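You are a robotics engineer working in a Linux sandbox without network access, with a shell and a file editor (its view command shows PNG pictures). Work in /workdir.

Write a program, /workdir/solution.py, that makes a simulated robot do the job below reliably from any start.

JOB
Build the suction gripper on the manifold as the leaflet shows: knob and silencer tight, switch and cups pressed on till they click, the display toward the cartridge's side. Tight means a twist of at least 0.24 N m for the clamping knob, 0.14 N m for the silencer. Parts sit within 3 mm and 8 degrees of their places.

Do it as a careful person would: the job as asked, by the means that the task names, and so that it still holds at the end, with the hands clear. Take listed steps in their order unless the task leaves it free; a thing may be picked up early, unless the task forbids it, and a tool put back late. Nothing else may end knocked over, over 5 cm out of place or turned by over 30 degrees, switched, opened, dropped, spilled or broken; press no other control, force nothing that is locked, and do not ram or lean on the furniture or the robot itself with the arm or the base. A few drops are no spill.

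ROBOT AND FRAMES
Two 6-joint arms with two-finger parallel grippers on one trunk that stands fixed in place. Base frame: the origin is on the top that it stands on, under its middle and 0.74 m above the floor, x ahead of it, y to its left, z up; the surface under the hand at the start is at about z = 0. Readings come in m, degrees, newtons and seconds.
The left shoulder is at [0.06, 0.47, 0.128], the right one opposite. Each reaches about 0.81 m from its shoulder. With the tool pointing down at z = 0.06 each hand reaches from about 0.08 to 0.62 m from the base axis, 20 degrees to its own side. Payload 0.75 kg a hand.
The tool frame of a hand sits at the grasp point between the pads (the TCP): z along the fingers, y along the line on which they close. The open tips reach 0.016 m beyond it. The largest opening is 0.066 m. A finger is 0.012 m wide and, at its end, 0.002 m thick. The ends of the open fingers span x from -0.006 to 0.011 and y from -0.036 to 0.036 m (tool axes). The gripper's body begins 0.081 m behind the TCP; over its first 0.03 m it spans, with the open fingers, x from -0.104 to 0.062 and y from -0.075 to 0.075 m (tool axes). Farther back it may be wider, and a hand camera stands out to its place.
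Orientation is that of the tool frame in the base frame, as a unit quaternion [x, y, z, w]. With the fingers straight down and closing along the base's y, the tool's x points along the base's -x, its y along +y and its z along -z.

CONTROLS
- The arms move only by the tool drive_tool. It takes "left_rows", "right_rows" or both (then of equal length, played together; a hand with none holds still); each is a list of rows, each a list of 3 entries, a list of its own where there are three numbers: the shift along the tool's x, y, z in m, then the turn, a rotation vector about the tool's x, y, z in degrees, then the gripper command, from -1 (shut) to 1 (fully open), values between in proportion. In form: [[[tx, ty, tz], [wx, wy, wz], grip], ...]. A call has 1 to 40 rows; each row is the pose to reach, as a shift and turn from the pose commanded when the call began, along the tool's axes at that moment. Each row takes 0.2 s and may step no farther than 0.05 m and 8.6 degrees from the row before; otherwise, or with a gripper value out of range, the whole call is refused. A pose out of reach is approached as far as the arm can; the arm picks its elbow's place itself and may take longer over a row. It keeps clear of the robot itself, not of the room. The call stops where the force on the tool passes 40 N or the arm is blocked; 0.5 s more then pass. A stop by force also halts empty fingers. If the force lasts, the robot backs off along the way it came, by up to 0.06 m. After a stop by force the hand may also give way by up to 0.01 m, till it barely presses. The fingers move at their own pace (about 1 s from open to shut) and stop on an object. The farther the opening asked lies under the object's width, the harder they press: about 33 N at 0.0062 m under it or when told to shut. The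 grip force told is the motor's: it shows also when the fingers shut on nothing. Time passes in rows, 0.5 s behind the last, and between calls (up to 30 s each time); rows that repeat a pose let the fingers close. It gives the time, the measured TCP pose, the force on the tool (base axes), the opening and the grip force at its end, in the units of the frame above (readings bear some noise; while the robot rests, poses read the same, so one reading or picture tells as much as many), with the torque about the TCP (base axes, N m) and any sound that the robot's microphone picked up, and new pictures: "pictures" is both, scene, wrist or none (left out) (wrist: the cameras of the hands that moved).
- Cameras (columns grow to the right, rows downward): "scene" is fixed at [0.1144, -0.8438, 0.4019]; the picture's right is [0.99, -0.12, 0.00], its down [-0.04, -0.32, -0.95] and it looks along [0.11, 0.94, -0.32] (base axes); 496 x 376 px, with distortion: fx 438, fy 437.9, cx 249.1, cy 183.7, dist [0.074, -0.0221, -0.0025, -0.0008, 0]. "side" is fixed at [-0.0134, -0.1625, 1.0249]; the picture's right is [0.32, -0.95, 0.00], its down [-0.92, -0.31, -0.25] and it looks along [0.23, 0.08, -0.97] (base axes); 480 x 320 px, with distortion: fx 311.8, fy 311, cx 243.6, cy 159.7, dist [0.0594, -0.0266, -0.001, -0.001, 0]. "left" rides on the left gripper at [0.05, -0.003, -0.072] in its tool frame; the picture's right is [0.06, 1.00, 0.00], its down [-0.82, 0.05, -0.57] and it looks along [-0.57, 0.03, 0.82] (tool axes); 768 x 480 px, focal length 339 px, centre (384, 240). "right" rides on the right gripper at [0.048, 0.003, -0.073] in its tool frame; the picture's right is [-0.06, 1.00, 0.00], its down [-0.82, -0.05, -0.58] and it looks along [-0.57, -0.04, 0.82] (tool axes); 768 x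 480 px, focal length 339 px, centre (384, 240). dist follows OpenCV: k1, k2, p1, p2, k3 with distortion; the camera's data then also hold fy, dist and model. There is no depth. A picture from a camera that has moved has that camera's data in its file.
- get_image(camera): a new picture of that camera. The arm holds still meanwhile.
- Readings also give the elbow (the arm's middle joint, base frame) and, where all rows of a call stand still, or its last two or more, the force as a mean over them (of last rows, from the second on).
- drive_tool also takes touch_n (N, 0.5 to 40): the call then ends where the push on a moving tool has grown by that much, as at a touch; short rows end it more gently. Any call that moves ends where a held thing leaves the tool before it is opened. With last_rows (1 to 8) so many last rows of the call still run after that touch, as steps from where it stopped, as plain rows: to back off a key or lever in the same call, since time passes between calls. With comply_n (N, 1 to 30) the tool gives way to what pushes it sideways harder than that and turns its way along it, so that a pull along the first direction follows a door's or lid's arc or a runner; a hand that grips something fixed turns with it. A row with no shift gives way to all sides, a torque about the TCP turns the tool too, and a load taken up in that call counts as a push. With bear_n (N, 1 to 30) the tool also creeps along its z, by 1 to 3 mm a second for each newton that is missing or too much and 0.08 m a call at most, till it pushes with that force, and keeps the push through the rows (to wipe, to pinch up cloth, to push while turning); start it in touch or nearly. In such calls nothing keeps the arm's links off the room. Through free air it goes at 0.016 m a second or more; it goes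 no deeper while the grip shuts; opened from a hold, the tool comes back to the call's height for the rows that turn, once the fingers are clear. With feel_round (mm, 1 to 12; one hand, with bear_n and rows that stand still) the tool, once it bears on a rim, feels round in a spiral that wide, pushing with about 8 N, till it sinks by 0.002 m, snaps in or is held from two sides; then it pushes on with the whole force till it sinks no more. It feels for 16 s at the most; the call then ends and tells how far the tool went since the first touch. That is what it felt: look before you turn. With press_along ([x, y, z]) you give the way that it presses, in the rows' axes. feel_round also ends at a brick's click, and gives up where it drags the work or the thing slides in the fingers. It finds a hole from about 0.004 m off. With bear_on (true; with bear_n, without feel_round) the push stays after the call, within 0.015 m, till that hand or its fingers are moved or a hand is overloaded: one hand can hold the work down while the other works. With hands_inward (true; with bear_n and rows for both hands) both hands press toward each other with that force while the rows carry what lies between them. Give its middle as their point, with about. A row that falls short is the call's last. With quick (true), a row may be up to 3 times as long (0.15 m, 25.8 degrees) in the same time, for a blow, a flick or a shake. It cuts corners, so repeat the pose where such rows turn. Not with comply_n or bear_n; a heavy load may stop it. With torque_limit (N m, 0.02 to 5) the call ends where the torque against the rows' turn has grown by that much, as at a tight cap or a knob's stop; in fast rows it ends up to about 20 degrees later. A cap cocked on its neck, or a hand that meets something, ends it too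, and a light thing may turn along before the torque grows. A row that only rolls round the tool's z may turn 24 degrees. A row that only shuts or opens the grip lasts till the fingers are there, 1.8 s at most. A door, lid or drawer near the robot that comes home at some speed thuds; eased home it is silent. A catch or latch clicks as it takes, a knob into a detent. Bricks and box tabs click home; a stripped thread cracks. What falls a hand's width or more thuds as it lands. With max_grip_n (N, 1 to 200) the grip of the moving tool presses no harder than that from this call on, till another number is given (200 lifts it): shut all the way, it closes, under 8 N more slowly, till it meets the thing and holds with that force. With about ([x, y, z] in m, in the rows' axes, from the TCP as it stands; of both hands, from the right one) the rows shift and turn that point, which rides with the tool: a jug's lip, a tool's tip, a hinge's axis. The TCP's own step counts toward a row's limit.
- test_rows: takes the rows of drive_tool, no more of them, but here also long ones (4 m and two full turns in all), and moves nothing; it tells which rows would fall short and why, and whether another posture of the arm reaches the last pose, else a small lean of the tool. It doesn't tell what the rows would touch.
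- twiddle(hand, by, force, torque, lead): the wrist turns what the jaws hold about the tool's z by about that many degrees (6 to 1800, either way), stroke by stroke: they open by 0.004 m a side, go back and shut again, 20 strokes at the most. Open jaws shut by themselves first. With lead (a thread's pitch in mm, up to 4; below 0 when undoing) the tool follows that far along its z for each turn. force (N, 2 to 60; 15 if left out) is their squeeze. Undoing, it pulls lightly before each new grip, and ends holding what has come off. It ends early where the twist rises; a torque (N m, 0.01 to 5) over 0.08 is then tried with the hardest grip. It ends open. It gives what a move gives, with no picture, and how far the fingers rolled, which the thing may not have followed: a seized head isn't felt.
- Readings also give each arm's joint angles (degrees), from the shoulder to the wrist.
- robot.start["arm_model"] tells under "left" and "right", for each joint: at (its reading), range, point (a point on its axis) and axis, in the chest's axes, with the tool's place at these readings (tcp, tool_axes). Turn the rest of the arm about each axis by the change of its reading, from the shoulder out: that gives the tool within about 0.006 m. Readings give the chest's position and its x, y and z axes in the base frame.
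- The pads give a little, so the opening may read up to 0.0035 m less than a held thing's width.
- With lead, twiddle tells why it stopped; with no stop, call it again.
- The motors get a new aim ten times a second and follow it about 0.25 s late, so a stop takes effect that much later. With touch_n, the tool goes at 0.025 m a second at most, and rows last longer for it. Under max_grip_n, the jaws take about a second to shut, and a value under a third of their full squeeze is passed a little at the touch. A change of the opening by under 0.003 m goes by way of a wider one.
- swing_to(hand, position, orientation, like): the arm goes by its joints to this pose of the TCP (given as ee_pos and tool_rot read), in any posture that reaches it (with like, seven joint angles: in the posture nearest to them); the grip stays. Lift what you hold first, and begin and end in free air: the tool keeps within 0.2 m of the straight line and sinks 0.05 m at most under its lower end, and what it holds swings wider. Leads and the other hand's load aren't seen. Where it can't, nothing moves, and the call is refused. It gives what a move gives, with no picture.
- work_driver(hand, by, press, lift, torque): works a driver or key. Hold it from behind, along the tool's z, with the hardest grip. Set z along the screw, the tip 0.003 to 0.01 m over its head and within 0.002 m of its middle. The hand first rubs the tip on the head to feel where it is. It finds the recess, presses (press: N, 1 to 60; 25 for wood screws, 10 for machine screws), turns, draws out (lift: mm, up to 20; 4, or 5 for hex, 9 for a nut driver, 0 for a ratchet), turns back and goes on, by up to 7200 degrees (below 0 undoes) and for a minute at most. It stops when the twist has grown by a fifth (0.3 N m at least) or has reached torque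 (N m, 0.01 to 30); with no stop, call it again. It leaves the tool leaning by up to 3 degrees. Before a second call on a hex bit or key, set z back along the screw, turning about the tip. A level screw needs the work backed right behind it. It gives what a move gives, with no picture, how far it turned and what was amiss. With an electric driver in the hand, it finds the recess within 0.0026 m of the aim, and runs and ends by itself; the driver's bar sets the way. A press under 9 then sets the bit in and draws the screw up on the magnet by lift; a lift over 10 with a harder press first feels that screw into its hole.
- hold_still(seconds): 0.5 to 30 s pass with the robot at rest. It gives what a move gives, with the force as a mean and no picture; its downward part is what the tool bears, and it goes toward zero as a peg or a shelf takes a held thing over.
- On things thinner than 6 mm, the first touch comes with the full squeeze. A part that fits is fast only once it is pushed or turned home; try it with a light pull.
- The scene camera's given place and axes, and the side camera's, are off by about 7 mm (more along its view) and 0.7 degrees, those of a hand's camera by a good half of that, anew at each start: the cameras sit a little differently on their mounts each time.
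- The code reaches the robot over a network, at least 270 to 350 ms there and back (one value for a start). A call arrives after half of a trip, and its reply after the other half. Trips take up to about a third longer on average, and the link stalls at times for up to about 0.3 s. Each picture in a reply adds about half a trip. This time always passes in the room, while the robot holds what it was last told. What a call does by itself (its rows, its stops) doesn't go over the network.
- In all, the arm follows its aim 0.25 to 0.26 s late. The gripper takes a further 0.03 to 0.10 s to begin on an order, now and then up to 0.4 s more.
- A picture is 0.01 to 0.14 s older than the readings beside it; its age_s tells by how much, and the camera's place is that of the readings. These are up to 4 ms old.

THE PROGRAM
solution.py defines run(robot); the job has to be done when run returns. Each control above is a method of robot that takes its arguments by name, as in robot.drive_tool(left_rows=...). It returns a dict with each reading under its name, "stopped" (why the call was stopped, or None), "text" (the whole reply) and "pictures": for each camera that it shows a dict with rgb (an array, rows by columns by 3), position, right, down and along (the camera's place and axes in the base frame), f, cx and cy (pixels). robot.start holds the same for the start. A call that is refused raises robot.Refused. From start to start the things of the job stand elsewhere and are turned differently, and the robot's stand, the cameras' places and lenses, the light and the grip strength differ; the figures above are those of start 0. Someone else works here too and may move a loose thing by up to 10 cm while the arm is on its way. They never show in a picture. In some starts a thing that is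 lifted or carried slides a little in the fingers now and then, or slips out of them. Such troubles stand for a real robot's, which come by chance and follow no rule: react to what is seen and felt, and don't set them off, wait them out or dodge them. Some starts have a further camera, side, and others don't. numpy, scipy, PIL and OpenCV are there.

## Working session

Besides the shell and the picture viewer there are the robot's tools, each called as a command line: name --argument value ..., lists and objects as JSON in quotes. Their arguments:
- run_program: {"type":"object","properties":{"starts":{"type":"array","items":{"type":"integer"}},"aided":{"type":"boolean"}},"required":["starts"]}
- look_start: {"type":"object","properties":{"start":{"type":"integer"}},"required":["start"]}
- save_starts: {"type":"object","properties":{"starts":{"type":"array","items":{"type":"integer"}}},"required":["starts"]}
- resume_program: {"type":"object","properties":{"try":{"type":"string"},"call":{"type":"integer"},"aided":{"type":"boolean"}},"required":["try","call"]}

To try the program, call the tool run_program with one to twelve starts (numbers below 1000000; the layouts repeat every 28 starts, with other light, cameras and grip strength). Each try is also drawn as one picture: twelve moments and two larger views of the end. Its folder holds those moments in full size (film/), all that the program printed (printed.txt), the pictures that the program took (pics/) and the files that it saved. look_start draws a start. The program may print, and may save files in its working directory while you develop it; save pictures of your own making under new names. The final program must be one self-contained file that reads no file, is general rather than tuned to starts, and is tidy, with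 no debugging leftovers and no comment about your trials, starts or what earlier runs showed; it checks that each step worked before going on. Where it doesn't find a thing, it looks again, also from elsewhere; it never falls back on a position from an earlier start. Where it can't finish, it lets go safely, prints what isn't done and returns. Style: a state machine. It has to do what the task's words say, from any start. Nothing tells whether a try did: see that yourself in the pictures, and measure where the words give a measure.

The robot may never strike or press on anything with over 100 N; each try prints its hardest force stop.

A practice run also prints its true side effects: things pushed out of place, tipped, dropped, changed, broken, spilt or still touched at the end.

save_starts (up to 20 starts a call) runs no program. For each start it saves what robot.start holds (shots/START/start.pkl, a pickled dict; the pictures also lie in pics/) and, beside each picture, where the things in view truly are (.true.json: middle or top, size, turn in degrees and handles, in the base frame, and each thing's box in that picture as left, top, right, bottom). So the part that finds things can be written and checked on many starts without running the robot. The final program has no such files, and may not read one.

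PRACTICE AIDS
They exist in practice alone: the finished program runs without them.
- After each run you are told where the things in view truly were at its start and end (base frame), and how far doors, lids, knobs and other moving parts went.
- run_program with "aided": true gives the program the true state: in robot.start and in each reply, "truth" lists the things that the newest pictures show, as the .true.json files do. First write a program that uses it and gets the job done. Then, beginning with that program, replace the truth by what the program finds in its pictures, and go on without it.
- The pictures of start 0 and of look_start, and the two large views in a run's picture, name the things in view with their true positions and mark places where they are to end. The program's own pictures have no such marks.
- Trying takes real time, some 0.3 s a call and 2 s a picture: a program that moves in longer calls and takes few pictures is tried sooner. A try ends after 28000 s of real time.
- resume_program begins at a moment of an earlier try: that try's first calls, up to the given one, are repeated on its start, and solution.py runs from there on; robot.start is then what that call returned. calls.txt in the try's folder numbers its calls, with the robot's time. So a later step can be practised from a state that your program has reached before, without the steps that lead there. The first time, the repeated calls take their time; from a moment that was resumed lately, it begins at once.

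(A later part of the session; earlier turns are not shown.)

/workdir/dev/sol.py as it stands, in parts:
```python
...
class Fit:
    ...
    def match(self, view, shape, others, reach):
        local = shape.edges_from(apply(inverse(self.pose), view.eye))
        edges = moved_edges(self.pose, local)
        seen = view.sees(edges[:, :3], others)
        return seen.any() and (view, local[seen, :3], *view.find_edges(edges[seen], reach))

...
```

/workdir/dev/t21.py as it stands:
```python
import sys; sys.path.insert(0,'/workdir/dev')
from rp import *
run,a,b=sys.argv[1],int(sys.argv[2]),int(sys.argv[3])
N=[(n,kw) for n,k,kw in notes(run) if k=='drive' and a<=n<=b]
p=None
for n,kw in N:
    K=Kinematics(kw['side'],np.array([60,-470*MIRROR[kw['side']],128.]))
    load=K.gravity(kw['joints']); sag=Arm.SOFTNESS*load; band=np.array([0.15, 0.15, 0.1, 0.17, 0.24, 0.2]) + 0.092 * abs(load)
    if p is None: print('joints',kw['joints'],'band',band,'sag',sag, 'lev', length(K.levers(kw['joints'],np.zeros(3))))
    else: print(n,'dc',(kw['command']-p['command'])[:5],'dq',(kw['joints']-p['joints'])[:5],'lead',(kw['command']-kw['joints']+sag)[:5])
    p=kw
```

```bash
cd /workdir && python3 dev/t21.py 015_start57 459 462; python3 dev/t21.py 015_start60 561 564; cat > dev/ins.py <<'E'
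import sys,glob,re,numpy as np
kind=sys.argv[2]
for d in sorted(glob.glob(f'/workdir/runs/{sys.argv[1]}*')):
    k='';o=None
    for l in open(d+'/dbg.txt'):
        if 'STATE' in l: k=l.split()[4] if len(l.split())>4 else ''
        if k!=kind: continue
        m=re.match(r'\[(\d+) \d+s\] (aligned|pushed|wiggled|slid|eased|let go|centred)[^\[]*\[([^\]]*)\]',l)
        if m:
            v=np.array(m[3].split(),float)
            if m[2]=='aligned':
                if o: print(o)
                o=d.split('start')[1]+':'+m[1]
            o=(o or '')+' %s%.1f/%.1f'%(m[2][0],np.hypot(*v[:2]),v[2])
        elif 'snap' in l and o: o+=' SNAP'
        elif 'SETBACK' in l and o: o+=' FAIL'
    if o: print(o)
E
python3 dev/ins.py 015 cup | cut -c1-150; echo; python3 dev/ins.py 015 switch | cut -c1-150; grep -h -A1 "YAW" runs/015_start{59,60,65}/dbg.txt | grep YAW; grep -h "TRUTH [ks][ni]" runs/015_start{59,60,65}/dbg.txt
```

```text
joints [ 48.31  25.1   81.3    4.3   67.8  -41.1 ] band [0.15 0.79 0.42 0.18 0.25 0.2 ] sag [ 0.    1.08  0.41 -0.05  0.06 -0.  ] lev [8.54 8.56 7.3  3.23 3.49 0.  ]
460 dc [-0.3   0.   -0.64  0.    0.  ] dq [-0.03 -0.02 -0.09 -0.11  0.42] lead [-0.29  0.14 -0.16  0.15  0.  ]
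461 dc [-0.04  0.    0.    0.   -1.21] dq [ 0.02  0.01 -0.19 -0.09 -0.7 ] lead [-0.35  0.14  0.03  0.24 -0.51]
462 dc [-0.    1.19  0.1  -0.02 -0.27] dq [-0.02  0.45 -0.11 -0.01 -1.03] lead [-0.34  0.89  0.24  0.22  0.25]
joints [70.24 25.3  73.07 -1.59 75.38 29.4 ] band [0.15 0.8  0.43 0.17 0.25 0.2 ] sag [0.   1.1  0.43 0.03 0.07 0.  ] lev [8.74 8.74 6.98 3.37 3.49 0.  ]
562 dc [ 0.11  0.   -1.08  0.    1.49] dq [ 0.11  0.   -0.05  0.    0.44] lead [ 0.01  0.7  -0.92  0.04  0.52]
563 dc [ 0.    0.   -0.39  0.    0.  ] dq [ 0.01  0.01 -1.05  0.    0.66] lead [ 0.    0.69 -0.26  0.04 -0.14]
564 dc [0.   1.58 0.11 0.01 0.04] dq [ 0.02  0.75 -0.14 -0.03 -0.18] lead [-0.02  1.53 -0.    0.07  0.08]
56:556 a0.2/12.7 p0.6/6.4 SNAP w0.2/0.4 p0.2/0.3 p0.2/0.3 e0.4/0.3 l1.5/-3.6
56:587 a0.8/11.8 p1.2/2.2 SNAP p1.0/1.1 p1.0/1.0 e0.8/1.0 l0.5/1.0
56:615 a0.6/12.9 p1.2/2.3 SNAP p0.3/0.0 p0.4/0.0 e0.2/0.1 l1.2/0.4
56:640 a0.4/13.4 p0.7/6.9 SNAP w0.7/1.0 p0.8/1.0 p0.9/1.0 e0.8/1.0 l2.6/-3.5
 l5.4/-6.7
57:638 a0.7/12.5 p0.8/6.6 SNAP w1.2/1.4 p1.3/1.3 p1.3/1.2 e1.3/1.2 l1.5/-2.7
57:666 a0.5/12.4 SNAP p1.5/1.0 p1.0/0.6 p0.4/0.6 e0.4/0.6 l2.7/-5.0 FAIL
57:711 a0.3/12.2 SNAP p1.1/0.7 p1.8/0.8 p2.1/0.7 e2.1/0.7 l1.9/-11.7
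57:748 a0.3/13.2 p1.4/6.6 w2.6/2.5 p2.9/1.9 SNAP p2.5/0.5 e2.5/0.6 l3.8/-0.7
 l5.5/-3.9
58:489 a0.3/12.7 p0.6/7.5 SNAP w1.3/1.4 p1.3/1.4 p1.3/1.4 e1.2/1.3 l1.2/1.4
58:529 a0.6/10.3 p0.7/7.5 SNAP w1.1/2.1 p0.9/3.9 p1.2/1.2 e0.6/1.1 l1.4/0.7
58:559 a0.2/12.6 p0.8/2.7 SNAP p0.8/0.7 p0.8/0.7 e0.8/0.7 l0.4/0.7
58:582 a0.4/13.5 p1.0/1.2 SNAP p1.0/0.5 p1.2/0.5 e1.2/0.5 l0.9/0.5
 l4.5/-1.7
59:722 a0.1/13.0 SNAP p1.6/0.8 p1.7/0.8 p1.7/0.7 e1.7/0.8 l1.1/-4.4
59:749 a0.5/12.2 p0.7/1.1 p0.5/1.0 SNAP p0.8/0.3 e0.8/0.4 l0.3/-4.2 FAIL
59:787 a0.3/13.5 p0.2/6.1 SNAP w0.3/0.4 p0.3/0.4 p0.3/0.3 e0.3/0.3 l2.0/-6.4
59:811 a0.2/11.7 p0.6/8.3 w0.7/8.3 w0.9/8.2 w1.8/8.2 p1.4/8.2 p1.3/7.9 w1.9/7.9 p1.9/7.8 w1.6/7.7 p1.7/7.5 w2.6/6.8 p2.8/5.8 w1.8/2.1 e1.8/2.3 FAIL
59:833 a0.5/13.1 p0.8/7.9 w1.0/7.9 w1.2/7.8 w2.2/8.2 p2.0/8.0 p2.0/8.0 w2.7/7.8 p2.7/7.7 w3.2/7.3 p3.2/7.3 w2.4/7.3 p2.4/7.2 w2.6/6.9 e2.6/7.0 FAIL l1
59:876 a0.3/13.9 p0.4/7.7 w2.5/7.0 w3.4/6.6 SNAP w3.9/-0.0 p3.5/-0.0 p2.7/-0.5 e2.8/-0.5 l2.9/-4.0
 l3.2/-3.1
60:480 a0.2/13.3 p0.5/6.6 SNAP w0.8/0.4 p0.9/0.4 p0.9/0.4 e0.9/0.4 l1.2/0.4
60:507 a0.2/11.5 p1.0/2.1 SNAP p0.9/1.0 p0.8/1.0 e0.7/1.0 l1.8/-3.9
60:531 a0.1/13.6 p0.2/7.5 SNAP w0.9/1.3 p0.9/1.3 p0.9/1.2 e0.8/1.2 l0.6/1.3
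60:563 a0.2/15.2 p1.3/9.4 w2.0/9.8 w2.4/9.7 w3.1/9.4 p3.1/9.3 p3.1/9.2 w3.8/9.1 p3.7/8.9 w4.3/8.7 p4.4/8.3 w2.3/0.8 p1.4/1.1 w1.7/1.0 e2.0/1.1 FAIL
60:589 a0.4/12.2 p1.0/7.9 SNAP w0.9/1.3 p1.0/1.3 p0.8/1.3 e0.8/1.3 l0.4/-2.7
61:682 a0.4/12.5 SNAP p0.9/0.4 p0.9/0.4 p1.1/0.2 e1.4/0.3 l1.4/0.5
61:711 a0.5/14.4 SNAP p0.2/1.1 p0.6/1.0 p1.0/1.1 e1.2/1.1 l0.4/-3.7
61:735 a0.4/11.7 p0.1/6.7 SNAP w0.4/0.9 p0.2/0.8 p0.4/0.7 e0.6/0.7 l0.8/0.9
61:767 a0.5/11.8 SNAP p2.2/2.5 p1.6/1.6 p1.4/1.5 e1.4/1.6 l1.9/0.9
62:522 a0.0/12.7 p0.6/7.6 SNAP w1.5/0.9 p1.4/0.9 p1.4/0.9 e1.4/0.8 l1.3/0.9
62:553 a0.6/12.5 p1.2/6.9 SNAP w0.7/1.2 p0.7/1.2 p0.7/1.2 e0.7/1.2 l1.6/-2.2
62:588 a0.5/14.3 p0.6/4.9 p0.6/3.9 SNAP p0.8/1.1 e0.5/1.1 l0.4/1.2
62:614 a0.2/12.1 p0.3/7.9 SNAP w0.7/1.9 p0.7/1.9 p0.6/1.9 e0.2/1.9 l0.7/-0.1
63:581 a0.2/12.3 p2.4/1.8 p1.4/1.4 SNAP p0.8/0.8 e0.9/1.0 l1.8/-2.5
63:613 a0.7/10.6 p3.2/2.7 p2.1/1.9 SNAP p2.3/1.1 e2.4/1.1 l2.5/0.4
63:640 a0.6/13.2 p0.3/5.9 SNAP w0.6/0.1 p0.3/0.0 p0.2/-0.1 e0.3/0.0 l0.4/-4.5
63:669 a0.5/11.1 p2.4/9.7 w5.1/9.7 w4.6/9.5 w4.3/9.4 p5.0/8.8 p4.7/8.2 w4.5/1.1 p4.5/0.8 w3.8/0.7 p3.5/0.6 w3.9/0.4 p3.5/0.4 w2.1/-1.9 e2.3/-1.6 FAIL
63:690 a0.2/12.0 p0.8/3.0 SNAP p0.7/0.7 p0.9/0.7 e1.0/0.7 l1.5/-2.8
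 l2.9/-2.0 l0.5/0.9
64:568 a0.6/13.5 SNAP p1.3/0.7 p0.9/0.7 p0.9/0.7 e1.1/0.7 l0.6/0.7
64:596 a0.3/13.6 p1.0/1.8 SNAP p0.6/0.9 p0.5/0.8 e0.1/0.8 l1.2/-3.7
64:632 a0.9/12.8 SNAP p1.0/0.6 p0.8/0.5 p0.7/0.5 e0.6/0.5 l0.8/-2.9
64:661 a0.4/11.4 p0.8/7.2 SNAP w0.7/0.9 p0.8/0.8 p0.8/0.8 e0.9/0.8 l1.9/-1.9
65:522 a0.5/12.6 p0.3/6.6 w0.8/2.5 p1.0/2.0 SNAP p1.1/0.5 e1.2/0.6 l1.4/-0.3
65:554 a0.7/12.2 p1.6/7.9 SNAP w0.5/1.1 p0.2/1.0 p0.1/0.9 e1.2/1.2 l2.3/-2.6
65:590 a0.8/12.8 p2.0/4.8 SNAP p2.1/1.4 p1.0/1.0 e1.1/1.1 l1.9/0.7
65:620 a0.4/12.9 p0.5/7.4 w1.2/4.5 p1.2/2.7 SNAP p1.1/1.1 e1.5/1.1 l1.7/1.0
 l3.6/-4.8
 l1.8/1.6 l1.6/1.7
67:604 a0.4/12.7 p1.0/1.7 SNAP p1.0/0.7 p1.0/0.6 e1.0/0.6 l1.4/0.8
67:632 a0.5/12.1 p0.8/2.2 SNAP p0.2/1.1 p0.4/0.9 e0.8/0.9 l0.7/1.1
67:665 a0.4/11.3 SNAP p1.8/1.4 p1.5/1.4 p1.0/1.4 e1.0/1.4 l1.0/1.5
67:692 a0.2/11.5 p0.6/7.0 w0.9/1.7 SNAP p0.6/0.8 p0.6/0.7 e0.5/0.7 l0.5/0.9

 l3.5/-2.8 l1.6/-0.6
56:407 a0.4/10.8 p0.5/7.2 w1.2/1.2 p1.6/0.6 SNAP p1.5/-0.8 e1.4/-0.8 l0.9/-2.3
 l2.1/-0.3
57:461 a0.5/11.8 p4.8/8.7 w5.3/8.7 w5.3/8.7 w5.5/8.7 p5.6/8.6 p5.6/8.5 w6.3/8.5 p6.4/8.5 w6.2/8.5 p6.3/8.4 w6.1/8.4 p6.1/8.3 w5.8/8.2 e5.8/8.5 FAIL
57:483 a0.5/12.2 p1.7/3.2 p1.6/1.1 SNAP p1.6/-0.2 e1.7/-0.2 l1.7/-2.2
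58:356 a0.3/13.2 p1.1/1.1 p1.0/0.3 SNAP p1.3/-0.5 e1.3/-0.5 l1.4/-0.5
59:545 a0.4/10.7 p1.4/2.8 p1.3/0.0 SNAP p1.7/-0.8 e1.7/-0.7 l0.5/-4.2
60:347 a0.0/12.9 p1.6/2.8 p2.1/-0.0 SNAP p1.9/-0.9 e1.9/-0.9 l1.5/-2.3
 l2.1/-1.3 FAIL
61:517 a0.4/12.8 p1.4/8.2 SNAP w1.0/-0.6 p1.1/-0.7 p1.0/-0.7 e1.0/-0.7 l1.4/-0.6
 l2.2/-0.7
62:374 a0.6/12.7 p0.6/1.6 SNAP p0.6/-0.7 p0.6/-0.8 e0.7/-0.7 l1.1/-0.8
63:434 a0.3/13.1 p1.5/4.0 p1.7/1.6 SNAP p1.6/-0.1 e1.6/-0.1 l1.2/-1.1
64:414 a0.3/11.1 p0.6/2.1 p0.7/0.8 SNAP p0.6/0.0 e0.6/-0.1 l1.8/-0.1
65:371 a0.4/13.0 p0.9/5.5 p1.3/-0.0 SNAP p1.8/-1.3 e1.9/-1.4 l1.2/-1.7
67:450 a0.3/11.5 p1.0/3.8 p1.4/3.6 SNAP p1.2/-0.0 e1.0/-0.0 l1.1/0.1
[328 653s] YAW [173.0]
[394 762s] YAW [-56.0]
[488 958s] YAW [86.0]
[241 545s] YAW [-12.0]
[310 701s] YAW [76.0]
[249 533s] YAW [173.0]
[337 697s] YAW [-106.0]
[406 778s] TRUTH knob [0. 0. 0.] yaw -65.0 tilt 0 mine 0.0
[501 975s] TRUTH silencer [0. 0. 0.] yaw 74.0 tilt 0 mine 0.0
[252 559s] TRUTH knob [0. 0. 0.] yaw -26.0 tilt 0 mine 0.0
[322 718s] TRUTH silencer [ 0. -0.  0.] yaw 63.0 tilt 0 mine 0.0
[258 544s] TRUTH knob [0. 0. 0.] yaw 165.0 tilt 0 mine 0.0
[348 710s] TRUTH silencer [0. 0. 0.] yaw -119.0 tilt 0 mine 0.0
```

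```bash
cd /workdir && wc -l src/* && ls dev runs | head -150
```

```text
   14 src/p0_head.py
   73 src/p1_geom.py
  232 src/p2_shapes.py
  123 src/p3_kin.py
  365 src/p4_view.py
  204 src/p5_arm.py
  210 src/p6_scene.py
  192 src/p7_plan.py
  452 src/p8_job.py
 1865 total
dev:
a3.py
ba0.py
build.py
close.pkl
common.py
e1.py
e2.py
e3.py
e4.py
ed.py
ef.py
fing.py
fr.py
harness.py
ins.py
kin.py
kin2.py
mf.py
mviews.pkl
prof.py
rep.py
rp.py
sol.py
sol_old.py
t1.py
t10.py
t11.py
t12.py
t13.py
t14.py
t15.py
t16.py
t17.py
t18.py
t19.py
t2.py
t20.py
t21.py
t22.py
t23.py
t24.py
t25.py
t26.py
t27.py
t28.py
t29.py
t3.py
t4.py
t5.py
t6.py
t7.py
t8.py
t9.py
x_lib.py
x_noise.py
x_torque.py

runs:
003_start1
004_start0
005_start11
005_start23
005_start7
006_start7
006_start8
007_start10
007_start19
007_start5
008_start10
008_start16
008_start18
008_start19
008_start2
008_start5
009_start12
009_start18
009_start8
010_start29
010_start31
010_start36
010_start40
010_start47
010_start51
011_start36
012_start0
013_start0
014_start36
015_start56
015_start57
015_start58
015_start59
015_start60
015_start61
015_start62
015_start63
015_start64
015_start65
015_start66
015_start67
```

```bash
cd /workdir && cat src/p0_head.py src/p1_geom.py src/p2_shapes.py
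```

```text
"""Builds the suction gripper on its manifold, in the order of the leaflet.

The hand cameras survey the table. Pictures of the manifold and of the fingers calibrate
both arms. A state machine then takes each part through: look, plan, pick, carry, mount,
check. Lengths are in mm, angles in degrees, and poses are 4 x 4 matrices.
"""
import functools
import itertools
import re

import cv2
import numpy as np
from scipy.spatial import ConvexHull
from scipy.spatial.transform import Rotation
# ---------------------------------------------------------------- geometry

X_AXIS, Y_AXIS, Z_AXIS = np.eye(3)


def shift(x=0.0, y=0.0, z=0.0):
    pose = np.eye(4)
    pose[:3, 3] = x, y, z
    return pose


def turn(x=0.0, y=0.0, z=0.0):
    """The rotation by a rotation vector."""
    pose = np.eye(4)
    pose[:3, :3] = cv2.Rodrigues(np.radians([x, y, z]))[0]
    return pose


def from_twist(twist):
    return shift(*twist[:3]) @ turn(*twist[3:])


def to_twist(pose):
    return np.r_[pose[:3, 3], Rotation.from_matrix(pose[:3, :3]).as_rotvec(degrees=True)]


def turned_about(pose, point, rotation):
    """The pose after a rotation, given in base axes, about a point."""
    return shift(*point) @ turn(*rotation) @ shift(*-np.asarray(point)) @ pose


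def inverse(pose):
    return np.linalg.inv(pose)


def apply(pose, points):
    return np.asarray(points, float) @ pose[:3, :3].T + pose[:3, 3]


def length(vectors):
    return np.linalg.norm(vectors, axis=-1)


def unit(vectors):
    return vectors / (length(vectors)[..., None] + 1e-12)


def bearing(vector):
    return np.degrees(np.arctan2(vector[..., 1], vector[..., 0]))


def heading(angle):
    angle = np.radians(angle)
    return np.stack([np.cos(angle), np.sin(angle), 0 * angle], -1)


def wrap(angle, period=360.0):
    return (angle + period / 2) % period - period / 2


def rotation_between(a, b):
    """The shortest rotation vector that takes direction a to direction b."""
    axis = np.cross(a, b)
    return unit(axis) * np.degrees(np.arctan2(length(axis), np.dot(a, b)))


def angle_between(a, b):
    return np.degrees(np.arctan2(length(np.cross(a, b)), np.sum(a * b, -1)))


def tool_pose(point, yaw, pitch=0.0):
    """Fingers down at a point, the camera facing along yaw, the tips swung ahead by pitch."""
    return shift(*point) @ turn(z=yaw) @ turn(y=180 - pitch)
# ---------------------------------------------------------------- shapes

GREEN, BLUE, WHITE, YELLOW, DARK, GREY, WOOD, HIDDEN = range(8)


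class Piece:
    """A convex piece of a shape, in one colour."""

    def __init__(self, corners, colour=GREY):
        self.corners = np.array(corners, float)
        self.colour = colour
        self.planes = np.unique(ConvexHull(self.corners).equations.round(5), axis=0)
        self.middle = (self.corners.min(0) + self.corners.max(0)) / 2

    def hides(self, eye, points, margin):
        """Which of the points the piece, grown by the margin, hides from the eye."""
        at_eye = self.planes[:, :3] @ eye + self.planes[:, 3] - margin
        rate = (points - eye) @ self.planes[:, :3].T + 1e-9
        cut = -at_eye / rate
        enters = np.where(rate < 0, cut, 0.0).max(1)
        leaves = np.where(rate > 0, cut, 1.0).min(1)
        return np.maximum(enters, 0.0) < np.minimum(leaves, 1.0)


def box(x, y, z, colour=GREY, pose=np.eye(4)):
    return Piece(apply(pose, list(itertools.product(x, y, z))), colour)


def cone(z0, z1, r0, r1, colour=GREY, pose=np.eye(4)):
    ring = heading(np.arange(16) * 22.5)
    return Piece(apply(pose, np.r_[ring * r0 + Z_AXIS * z0, ring * r1 + Z_AXIS * z1]), colour)


def line_edges(a, b, step=3.0, sense=0):
    """Edge samples: rows of point, tangent and sense (1: brighter outside, -1: darker, 0: any)."""
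    a, b = np.array(a, float), np.array(b, float)
    count = max(1, round(length(b - a) / step))
    share = (np.arange(count)[:, None] + 0.7) / (count + 0.4)
    return np.c_[a + (b - a) * share, np.tile(np.r_[unit(b - a), sense], (count, 1))]


def loop_edges(corners, step=3.0, sense=0):
    pairs = zip(corners, np.roll(corners, -1, 0))
    return np.concatenate([line_edges(a, b, step, sense) for a, b in pairs])


def rectangle_edges(x, y, z, step=3.0, sense=0):
    corners = [(x[0], y[0], z), (x[1], y[0], z), (x[1], y[1], z), (x[0], y[1], z)]
    return loop_edges(corners, step, sense)


def ring_edges(radius, z, step=2.0, sense=0):
    count = round(2 * np.pi * radius / step)
    angles = np.arange(count) * 360 / count
    return np.c_[heading(angles) * radius + Z_AXIS * z, heading(angles + 90), [sense] * count]


def moved_edges(pose, edges):
    return np.c_[apply(pose, edges[:, :3]), edges[:, 3:6] @ pose[:3, :3].T, edges[:, 6]]


class Shape:
    """Convex pieces, the edges that show in pictures, and turned sections around z."""

    def __init__(self, pieces=(), edges=(), sections=()):
        self.sections = sections
        self.pieces = list(pieces) + [cone(*section) for section in sections]
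        self.edges = np.concatenate([np.zeros((0, 7)), *edges])
        self.corners = np.concatenate([piece.corners for piece in self.pieces])
        self.middle = (self.corners.min(0) + self.corners.max(0)) / 2
        self.radius = length(self.corners - self.middle).max()
        self.colours = sorted({piece.colour for piece in self.pieces})

    def hides(self, eye, points, margin):
        return np.any([piece.hides(eye, points, margin) for piece in self.pieces], 0)

    def edges_from(self, eye):
        """The edges and the outlines of the turned sections that can be seen from the eye."""
        edges = [self.edges]
        for z0, z1, r0, r1, colour in self.sections:
            cosine = (r0 + (r1 - r0) * (eye[2] - z0) / (z1 - z0)) / (length(eye[:2]) + 1e-9)
            if abs(cosine) < 1 and colour != GREY:
                for sign in (1, -1):
                    out = heading(bearing(eye) + sign * np.degrees(np.arccos(cosine)))
                    edges.append(line_edges(out * r0 + Z_AXIS * z0, out * r1 + Z_AXIS * z1, 2.5))
        edges = np.concatenate(edges)
        return edges[~self.hides(eye, edges[:, :3], -0.15)]


def manifold_shape():
    """Origin on the table under the stud; the cartridge's bore opens toward -x."""
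    front = shift(x=-32) @ turn(z=-90) @ turn(x=90)
    pieces = [box((-32, 32), (-70, 70), (20, TOP), DARK), box((-50, 50), (-78, 78), (0, 9)),
              box((-10, 10), (-10, 10), (TOP, TOP + 7.7), pose=turn(z=45)),
              cone(TOP + 7.7, TOP + 19, 4.5, 4.5)]
    edges = [rectangle_edges((-32, 32), (-70, 70), TOP), ring_edges(4.5, TOP + 19, 3),
             moved_edges(turn(z=45), rectangle_edges((-10.15, 10.15), (-10.15, 10.15),
                                                     TOP + 7.7, sense=-1)),
             moved_edges(shift(y=PORT), ring_edges(5.65, TOP, sense=1)),
             moved_edges(shift(y=-PORT), ring_edges(6.65, TOP, sense=1))]
    for span in ((-66.3, -33.9), (33.9, 66.3)):
        edges.append(moved_edges(front, rectangle_edges(span, (TOP - 16.85, TOP - 7.05), 0, 3, -1)))
    return Shape(pieces, edges)


def cross_shape():
    pieces, edges = [], [rectangle_edges((-11.5, 11.5), (-11.5, 11.5), 12)]
    for quarter in range(4):
        pose = turn(z=90 * quarter)
        pieces += [box((18, 79), (-10, 10), (0, 11.3), BLUE, pose),
                   box((11.5, 18), (-18, 18), (0, 11.3), BLUE, pose)]
        arm = [moved_edges(shift(x=HOLE), ring_edges(5.2, 11.2, sense=1))]
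        for z in (0.1, 11.3):
            arm.append(line_edges((79, -7, z), (79, 7, z)))
            for sign in (1, -1):
                arm += [line_edges((20, 10 * sign, z), (76, 10 * sign, z), 4),
                        line_edges((18, 11 * sign, z), (18, 17 * sign, z))]
        edges.append(moved_edges(pose, np.concatenate(arm)))
    return Shape(pieces, edges)


def switch_shape():
    """The display faces -x."""
    x, y, z = (-13.8, 13.8), (-11.8, 11.8), (9, 42.8)
    edges = [rectangle_edges(x, y, level, 2.5) for level in z] + [ring_edges(5, 0.7)]
    edges += [line_edges((a, b, z[0]), (a, b, z[1]), 2.5) for a in x for b in y]
    return Shape([box(x, y, z, WHITE)], edges, [(0, z[0], 5, 5, YELLOW)])


def turned_shape(sections, rims):
    return Shape(edges=[ring_edges(*rim) for rim in rims], sections=sections)


def finger_shape(sign):
    """A finger in the tool frame, for an opening of zero."""
    blade = [(8, 0, 16.2), (8, 1.8, 16.2), (-1.6, 0, 16), (-1.6, 1.8, 16), (19.5, 5.3, -38),
             (19, 26, -38), (-21, 5.3, -38), (-21, 24, -38)]
    root = itertools.product((-30, 26.5), (5.3, 28), (-39, -81))
    return Shape([Piece(np.array(list(corners)) * (1, sign, 1), DARK) for corners in (blade, root)])


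TOP, PORT, HOLE, BORE = 58.0, 53.0, 68.0, 39.3
MANIFOLD = manifold_shape()
FINGERS = {sign: finger_shape(sign) for sign in (1, -1)}


# ---------------------------------------------------------------- parts


class Kind:
    """A kind of part. Its origin is the middle of the end that goes in first; z leads out.

    seats:  where such parts belong, in the manifold's frame
    depth:  how far a part travels from the first touch to its seat
    pinch:  the point that the fingers take between them
    sides:  from which headings the hand may take it, with the width there
    spins:  the turns about z that make no difference
    rests:  the tilts and rolls in which it can rest on the table, the usual one first
    lean:   the pitch of the hand against the part that suits best
    """

    def __init__(self, name, shape, seats, depth, pinch, sides, rests, spins=range(0, 360, 15),
                 lean=10.0, force=0.0, torque=0.0, clicks=False):
        self.name, self.shape, self.seats, self.depth = name, shape, seats, depth
        self.force, self.torque, self.clicks = force, torque, clicks
        self.pinch = np.array(pinch, float)
        self.spins = np.array([turn(z=spin) for spin in spins])
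        self.is_round = len(spins) > 4
        self.rests = [self.resting(*rest) for rest in rests]
        self.lies = np.array([turn(z=yaw) @ rest for rest in self.rests[:4]
                              for yaw in range(0, 360, 15)
                              if abs(rest[2, 2]) < 0.9 or yaw < min(180, 360 / len(spins))])
        grasps = [(yaw, pitch, inset, width) for yaw, width in sides.items()
                  for pitch in np.arange(-180, 180, 7.5) for inset in (8, 4)]
        middle = shift(x=0 if torque else -2, z=-16)
        self.grasps = np.array([tool_pose(pinch, yaw, pitch) @ middle @ shift(z=inset)
                                for yaw, pitch, inset, _ in grasps])
        yaws, self.pitches, insets, self.widths = np.array(grasps).T
        self.grasp_costs = (8 - insets) / 8
        self.mount_costs = ((self.pitches - lean) / 25) ** 2 + (yaws != 0) * 0.5
        if torque:
            self.mount_costs = np.select([self.pitches == 0, self.pitches == 7.5], [0, 8], np.inf)

    def resting(self, tilt, roll=0.0):
        pose = turn(y=tilt) @ turn(z=roll) @ shift(*-self.shape.middle)
        return shift(z=-apply(pose, self.shape.corners)[:, 2].min()) @ pose


HOLES = [shift(*heading(angle) * HOLE + Z_AXIS * (TOP + 12)) for angle in (45, -45, 135, -135)]
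CARTRIDGE = Kind(
    "cartridge",
    turned_shape([(0, 1.6, 6.2, 8.1, YELLOW), (1.6, 50, 8.1, 8.1, YELLOW),
                  (50, 74.4, 11, 11, DARK), (74.4, 76, 11, 9.5, DARK)],
                 [(6.2, 0), (11, 50), (9.5, 76)]),
    [shift(18, 0, BORE) @ turn(y=-90)], depth=50, pinch=(0, 0, 63), sides={0: 22},
    rests=[(86.6,), (180,)], lean=-65, force=12)
CROSS = Kind(
    "cross plate", cross_shape(), [shift(z=TOP) @ turn(z=45)], depth=8, pinch=(30, 0, 7.5),
    sides={0: 20}, rests=[(0,)], spins=range(0, 360, 90), lean=15, force=6)
KNOB = Kind(
    "knob",
    turned_shape([(0, 1.8, 14.7, 14.7, GREY), (1.8, 15, 10, 10, DARK), (15, 28, 17.6, 17.6, DARK)],
                 [(14.7, 1.8), (17.6, 15), (17.2, 28), (5.3, 28)]),
    [shift(z=TOP + 12)], depth=7, pinch=(0, 0, 16), sides={0: 36},
    rests=[(0,), (85,), (180,)], torque=0.24)
SILENCER = Kind(
    "silencer",
    turned_shape([(0, 8, 5.6, 5.6, DARK), (8, 16, 12, 12, DARK), (16, 63.5, 12.5, 12.5, WHITE),
                  (63.5, 66, 12.5, 10, WHITE)],
                 [(5.6, 0.5), (12, 8), (12.5, 16), (12.5, 63.5), (10, 66)]),
    [shift(0, -PORT, TOP - 8)], depth=8, pinch=(0, 0, 46), sides={0: 25},
    rests=[(0,), (90,), (180,)], torque=0.14)
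SWITCH = Kind(
    "switch", switch_shape(), [shift(0, PORT, TOP - 9)], depth=9, pinch=(0, 0, 27),
    sides={0: 24, 90: 28, 180: 24, 270: 28}, spins=[0],
    rests=[(0,), (90,), (90, 90), (180,), (90, 180), (90, 270)], force=22, clicks=True)
PLUNGER = Kind(
    "plunger",
    turned_shape([(0, 10.5, 5, 5, YELLOW), (10.5, 15.6, 8.5, 8.5, YELLOW),
                  (15.6, 36.5, 7, 7, GREY), (36.5, 40, 7.2, 7.2, YELLOW),
                  (40, 47.5, 4, 4, YELLOW), (47.5, 49, 4, 2.5, YELLOW)],
                 [(5, 1), (8.5, 10.5), (8.5, 15.6), (7.2, 36.5), (7.2, 40), (4, 47.5)]),
    [hole @ shift(z=-12) for hole in HOLES], depth=11, pinch=(0, 0, 33), sides={0: 14},
    rests=[(0,), (93,)], force=8)
CUP = Kind(
    "cup",
    turned_shape([(0, 9.8, 7.9, 7.9, GREEN), (9.8, 12.8, 7.9, 14.6, GREEN),
                  (12.8, 15.3, 14.6, 14.6, GREEN), (15.3, 20, 14.6, 9, GREEN),
                  (20, 25.3, 9, 17, GREEN)], [(7.9, 0), (14.6, 12.8), (17, 25.3)]),
    [hole @ shift(z=29) for hole in HOLES], depth=9, pinch=(0, 0, 19), sides={0: 33},
    rests=[(0,), (79,), (180,)], force=22, clicks=True)
KINDS = [CARTRIDGE, CROSS, KNOB, SILENCER, SWITCH, PLUNGER, CUP]
```

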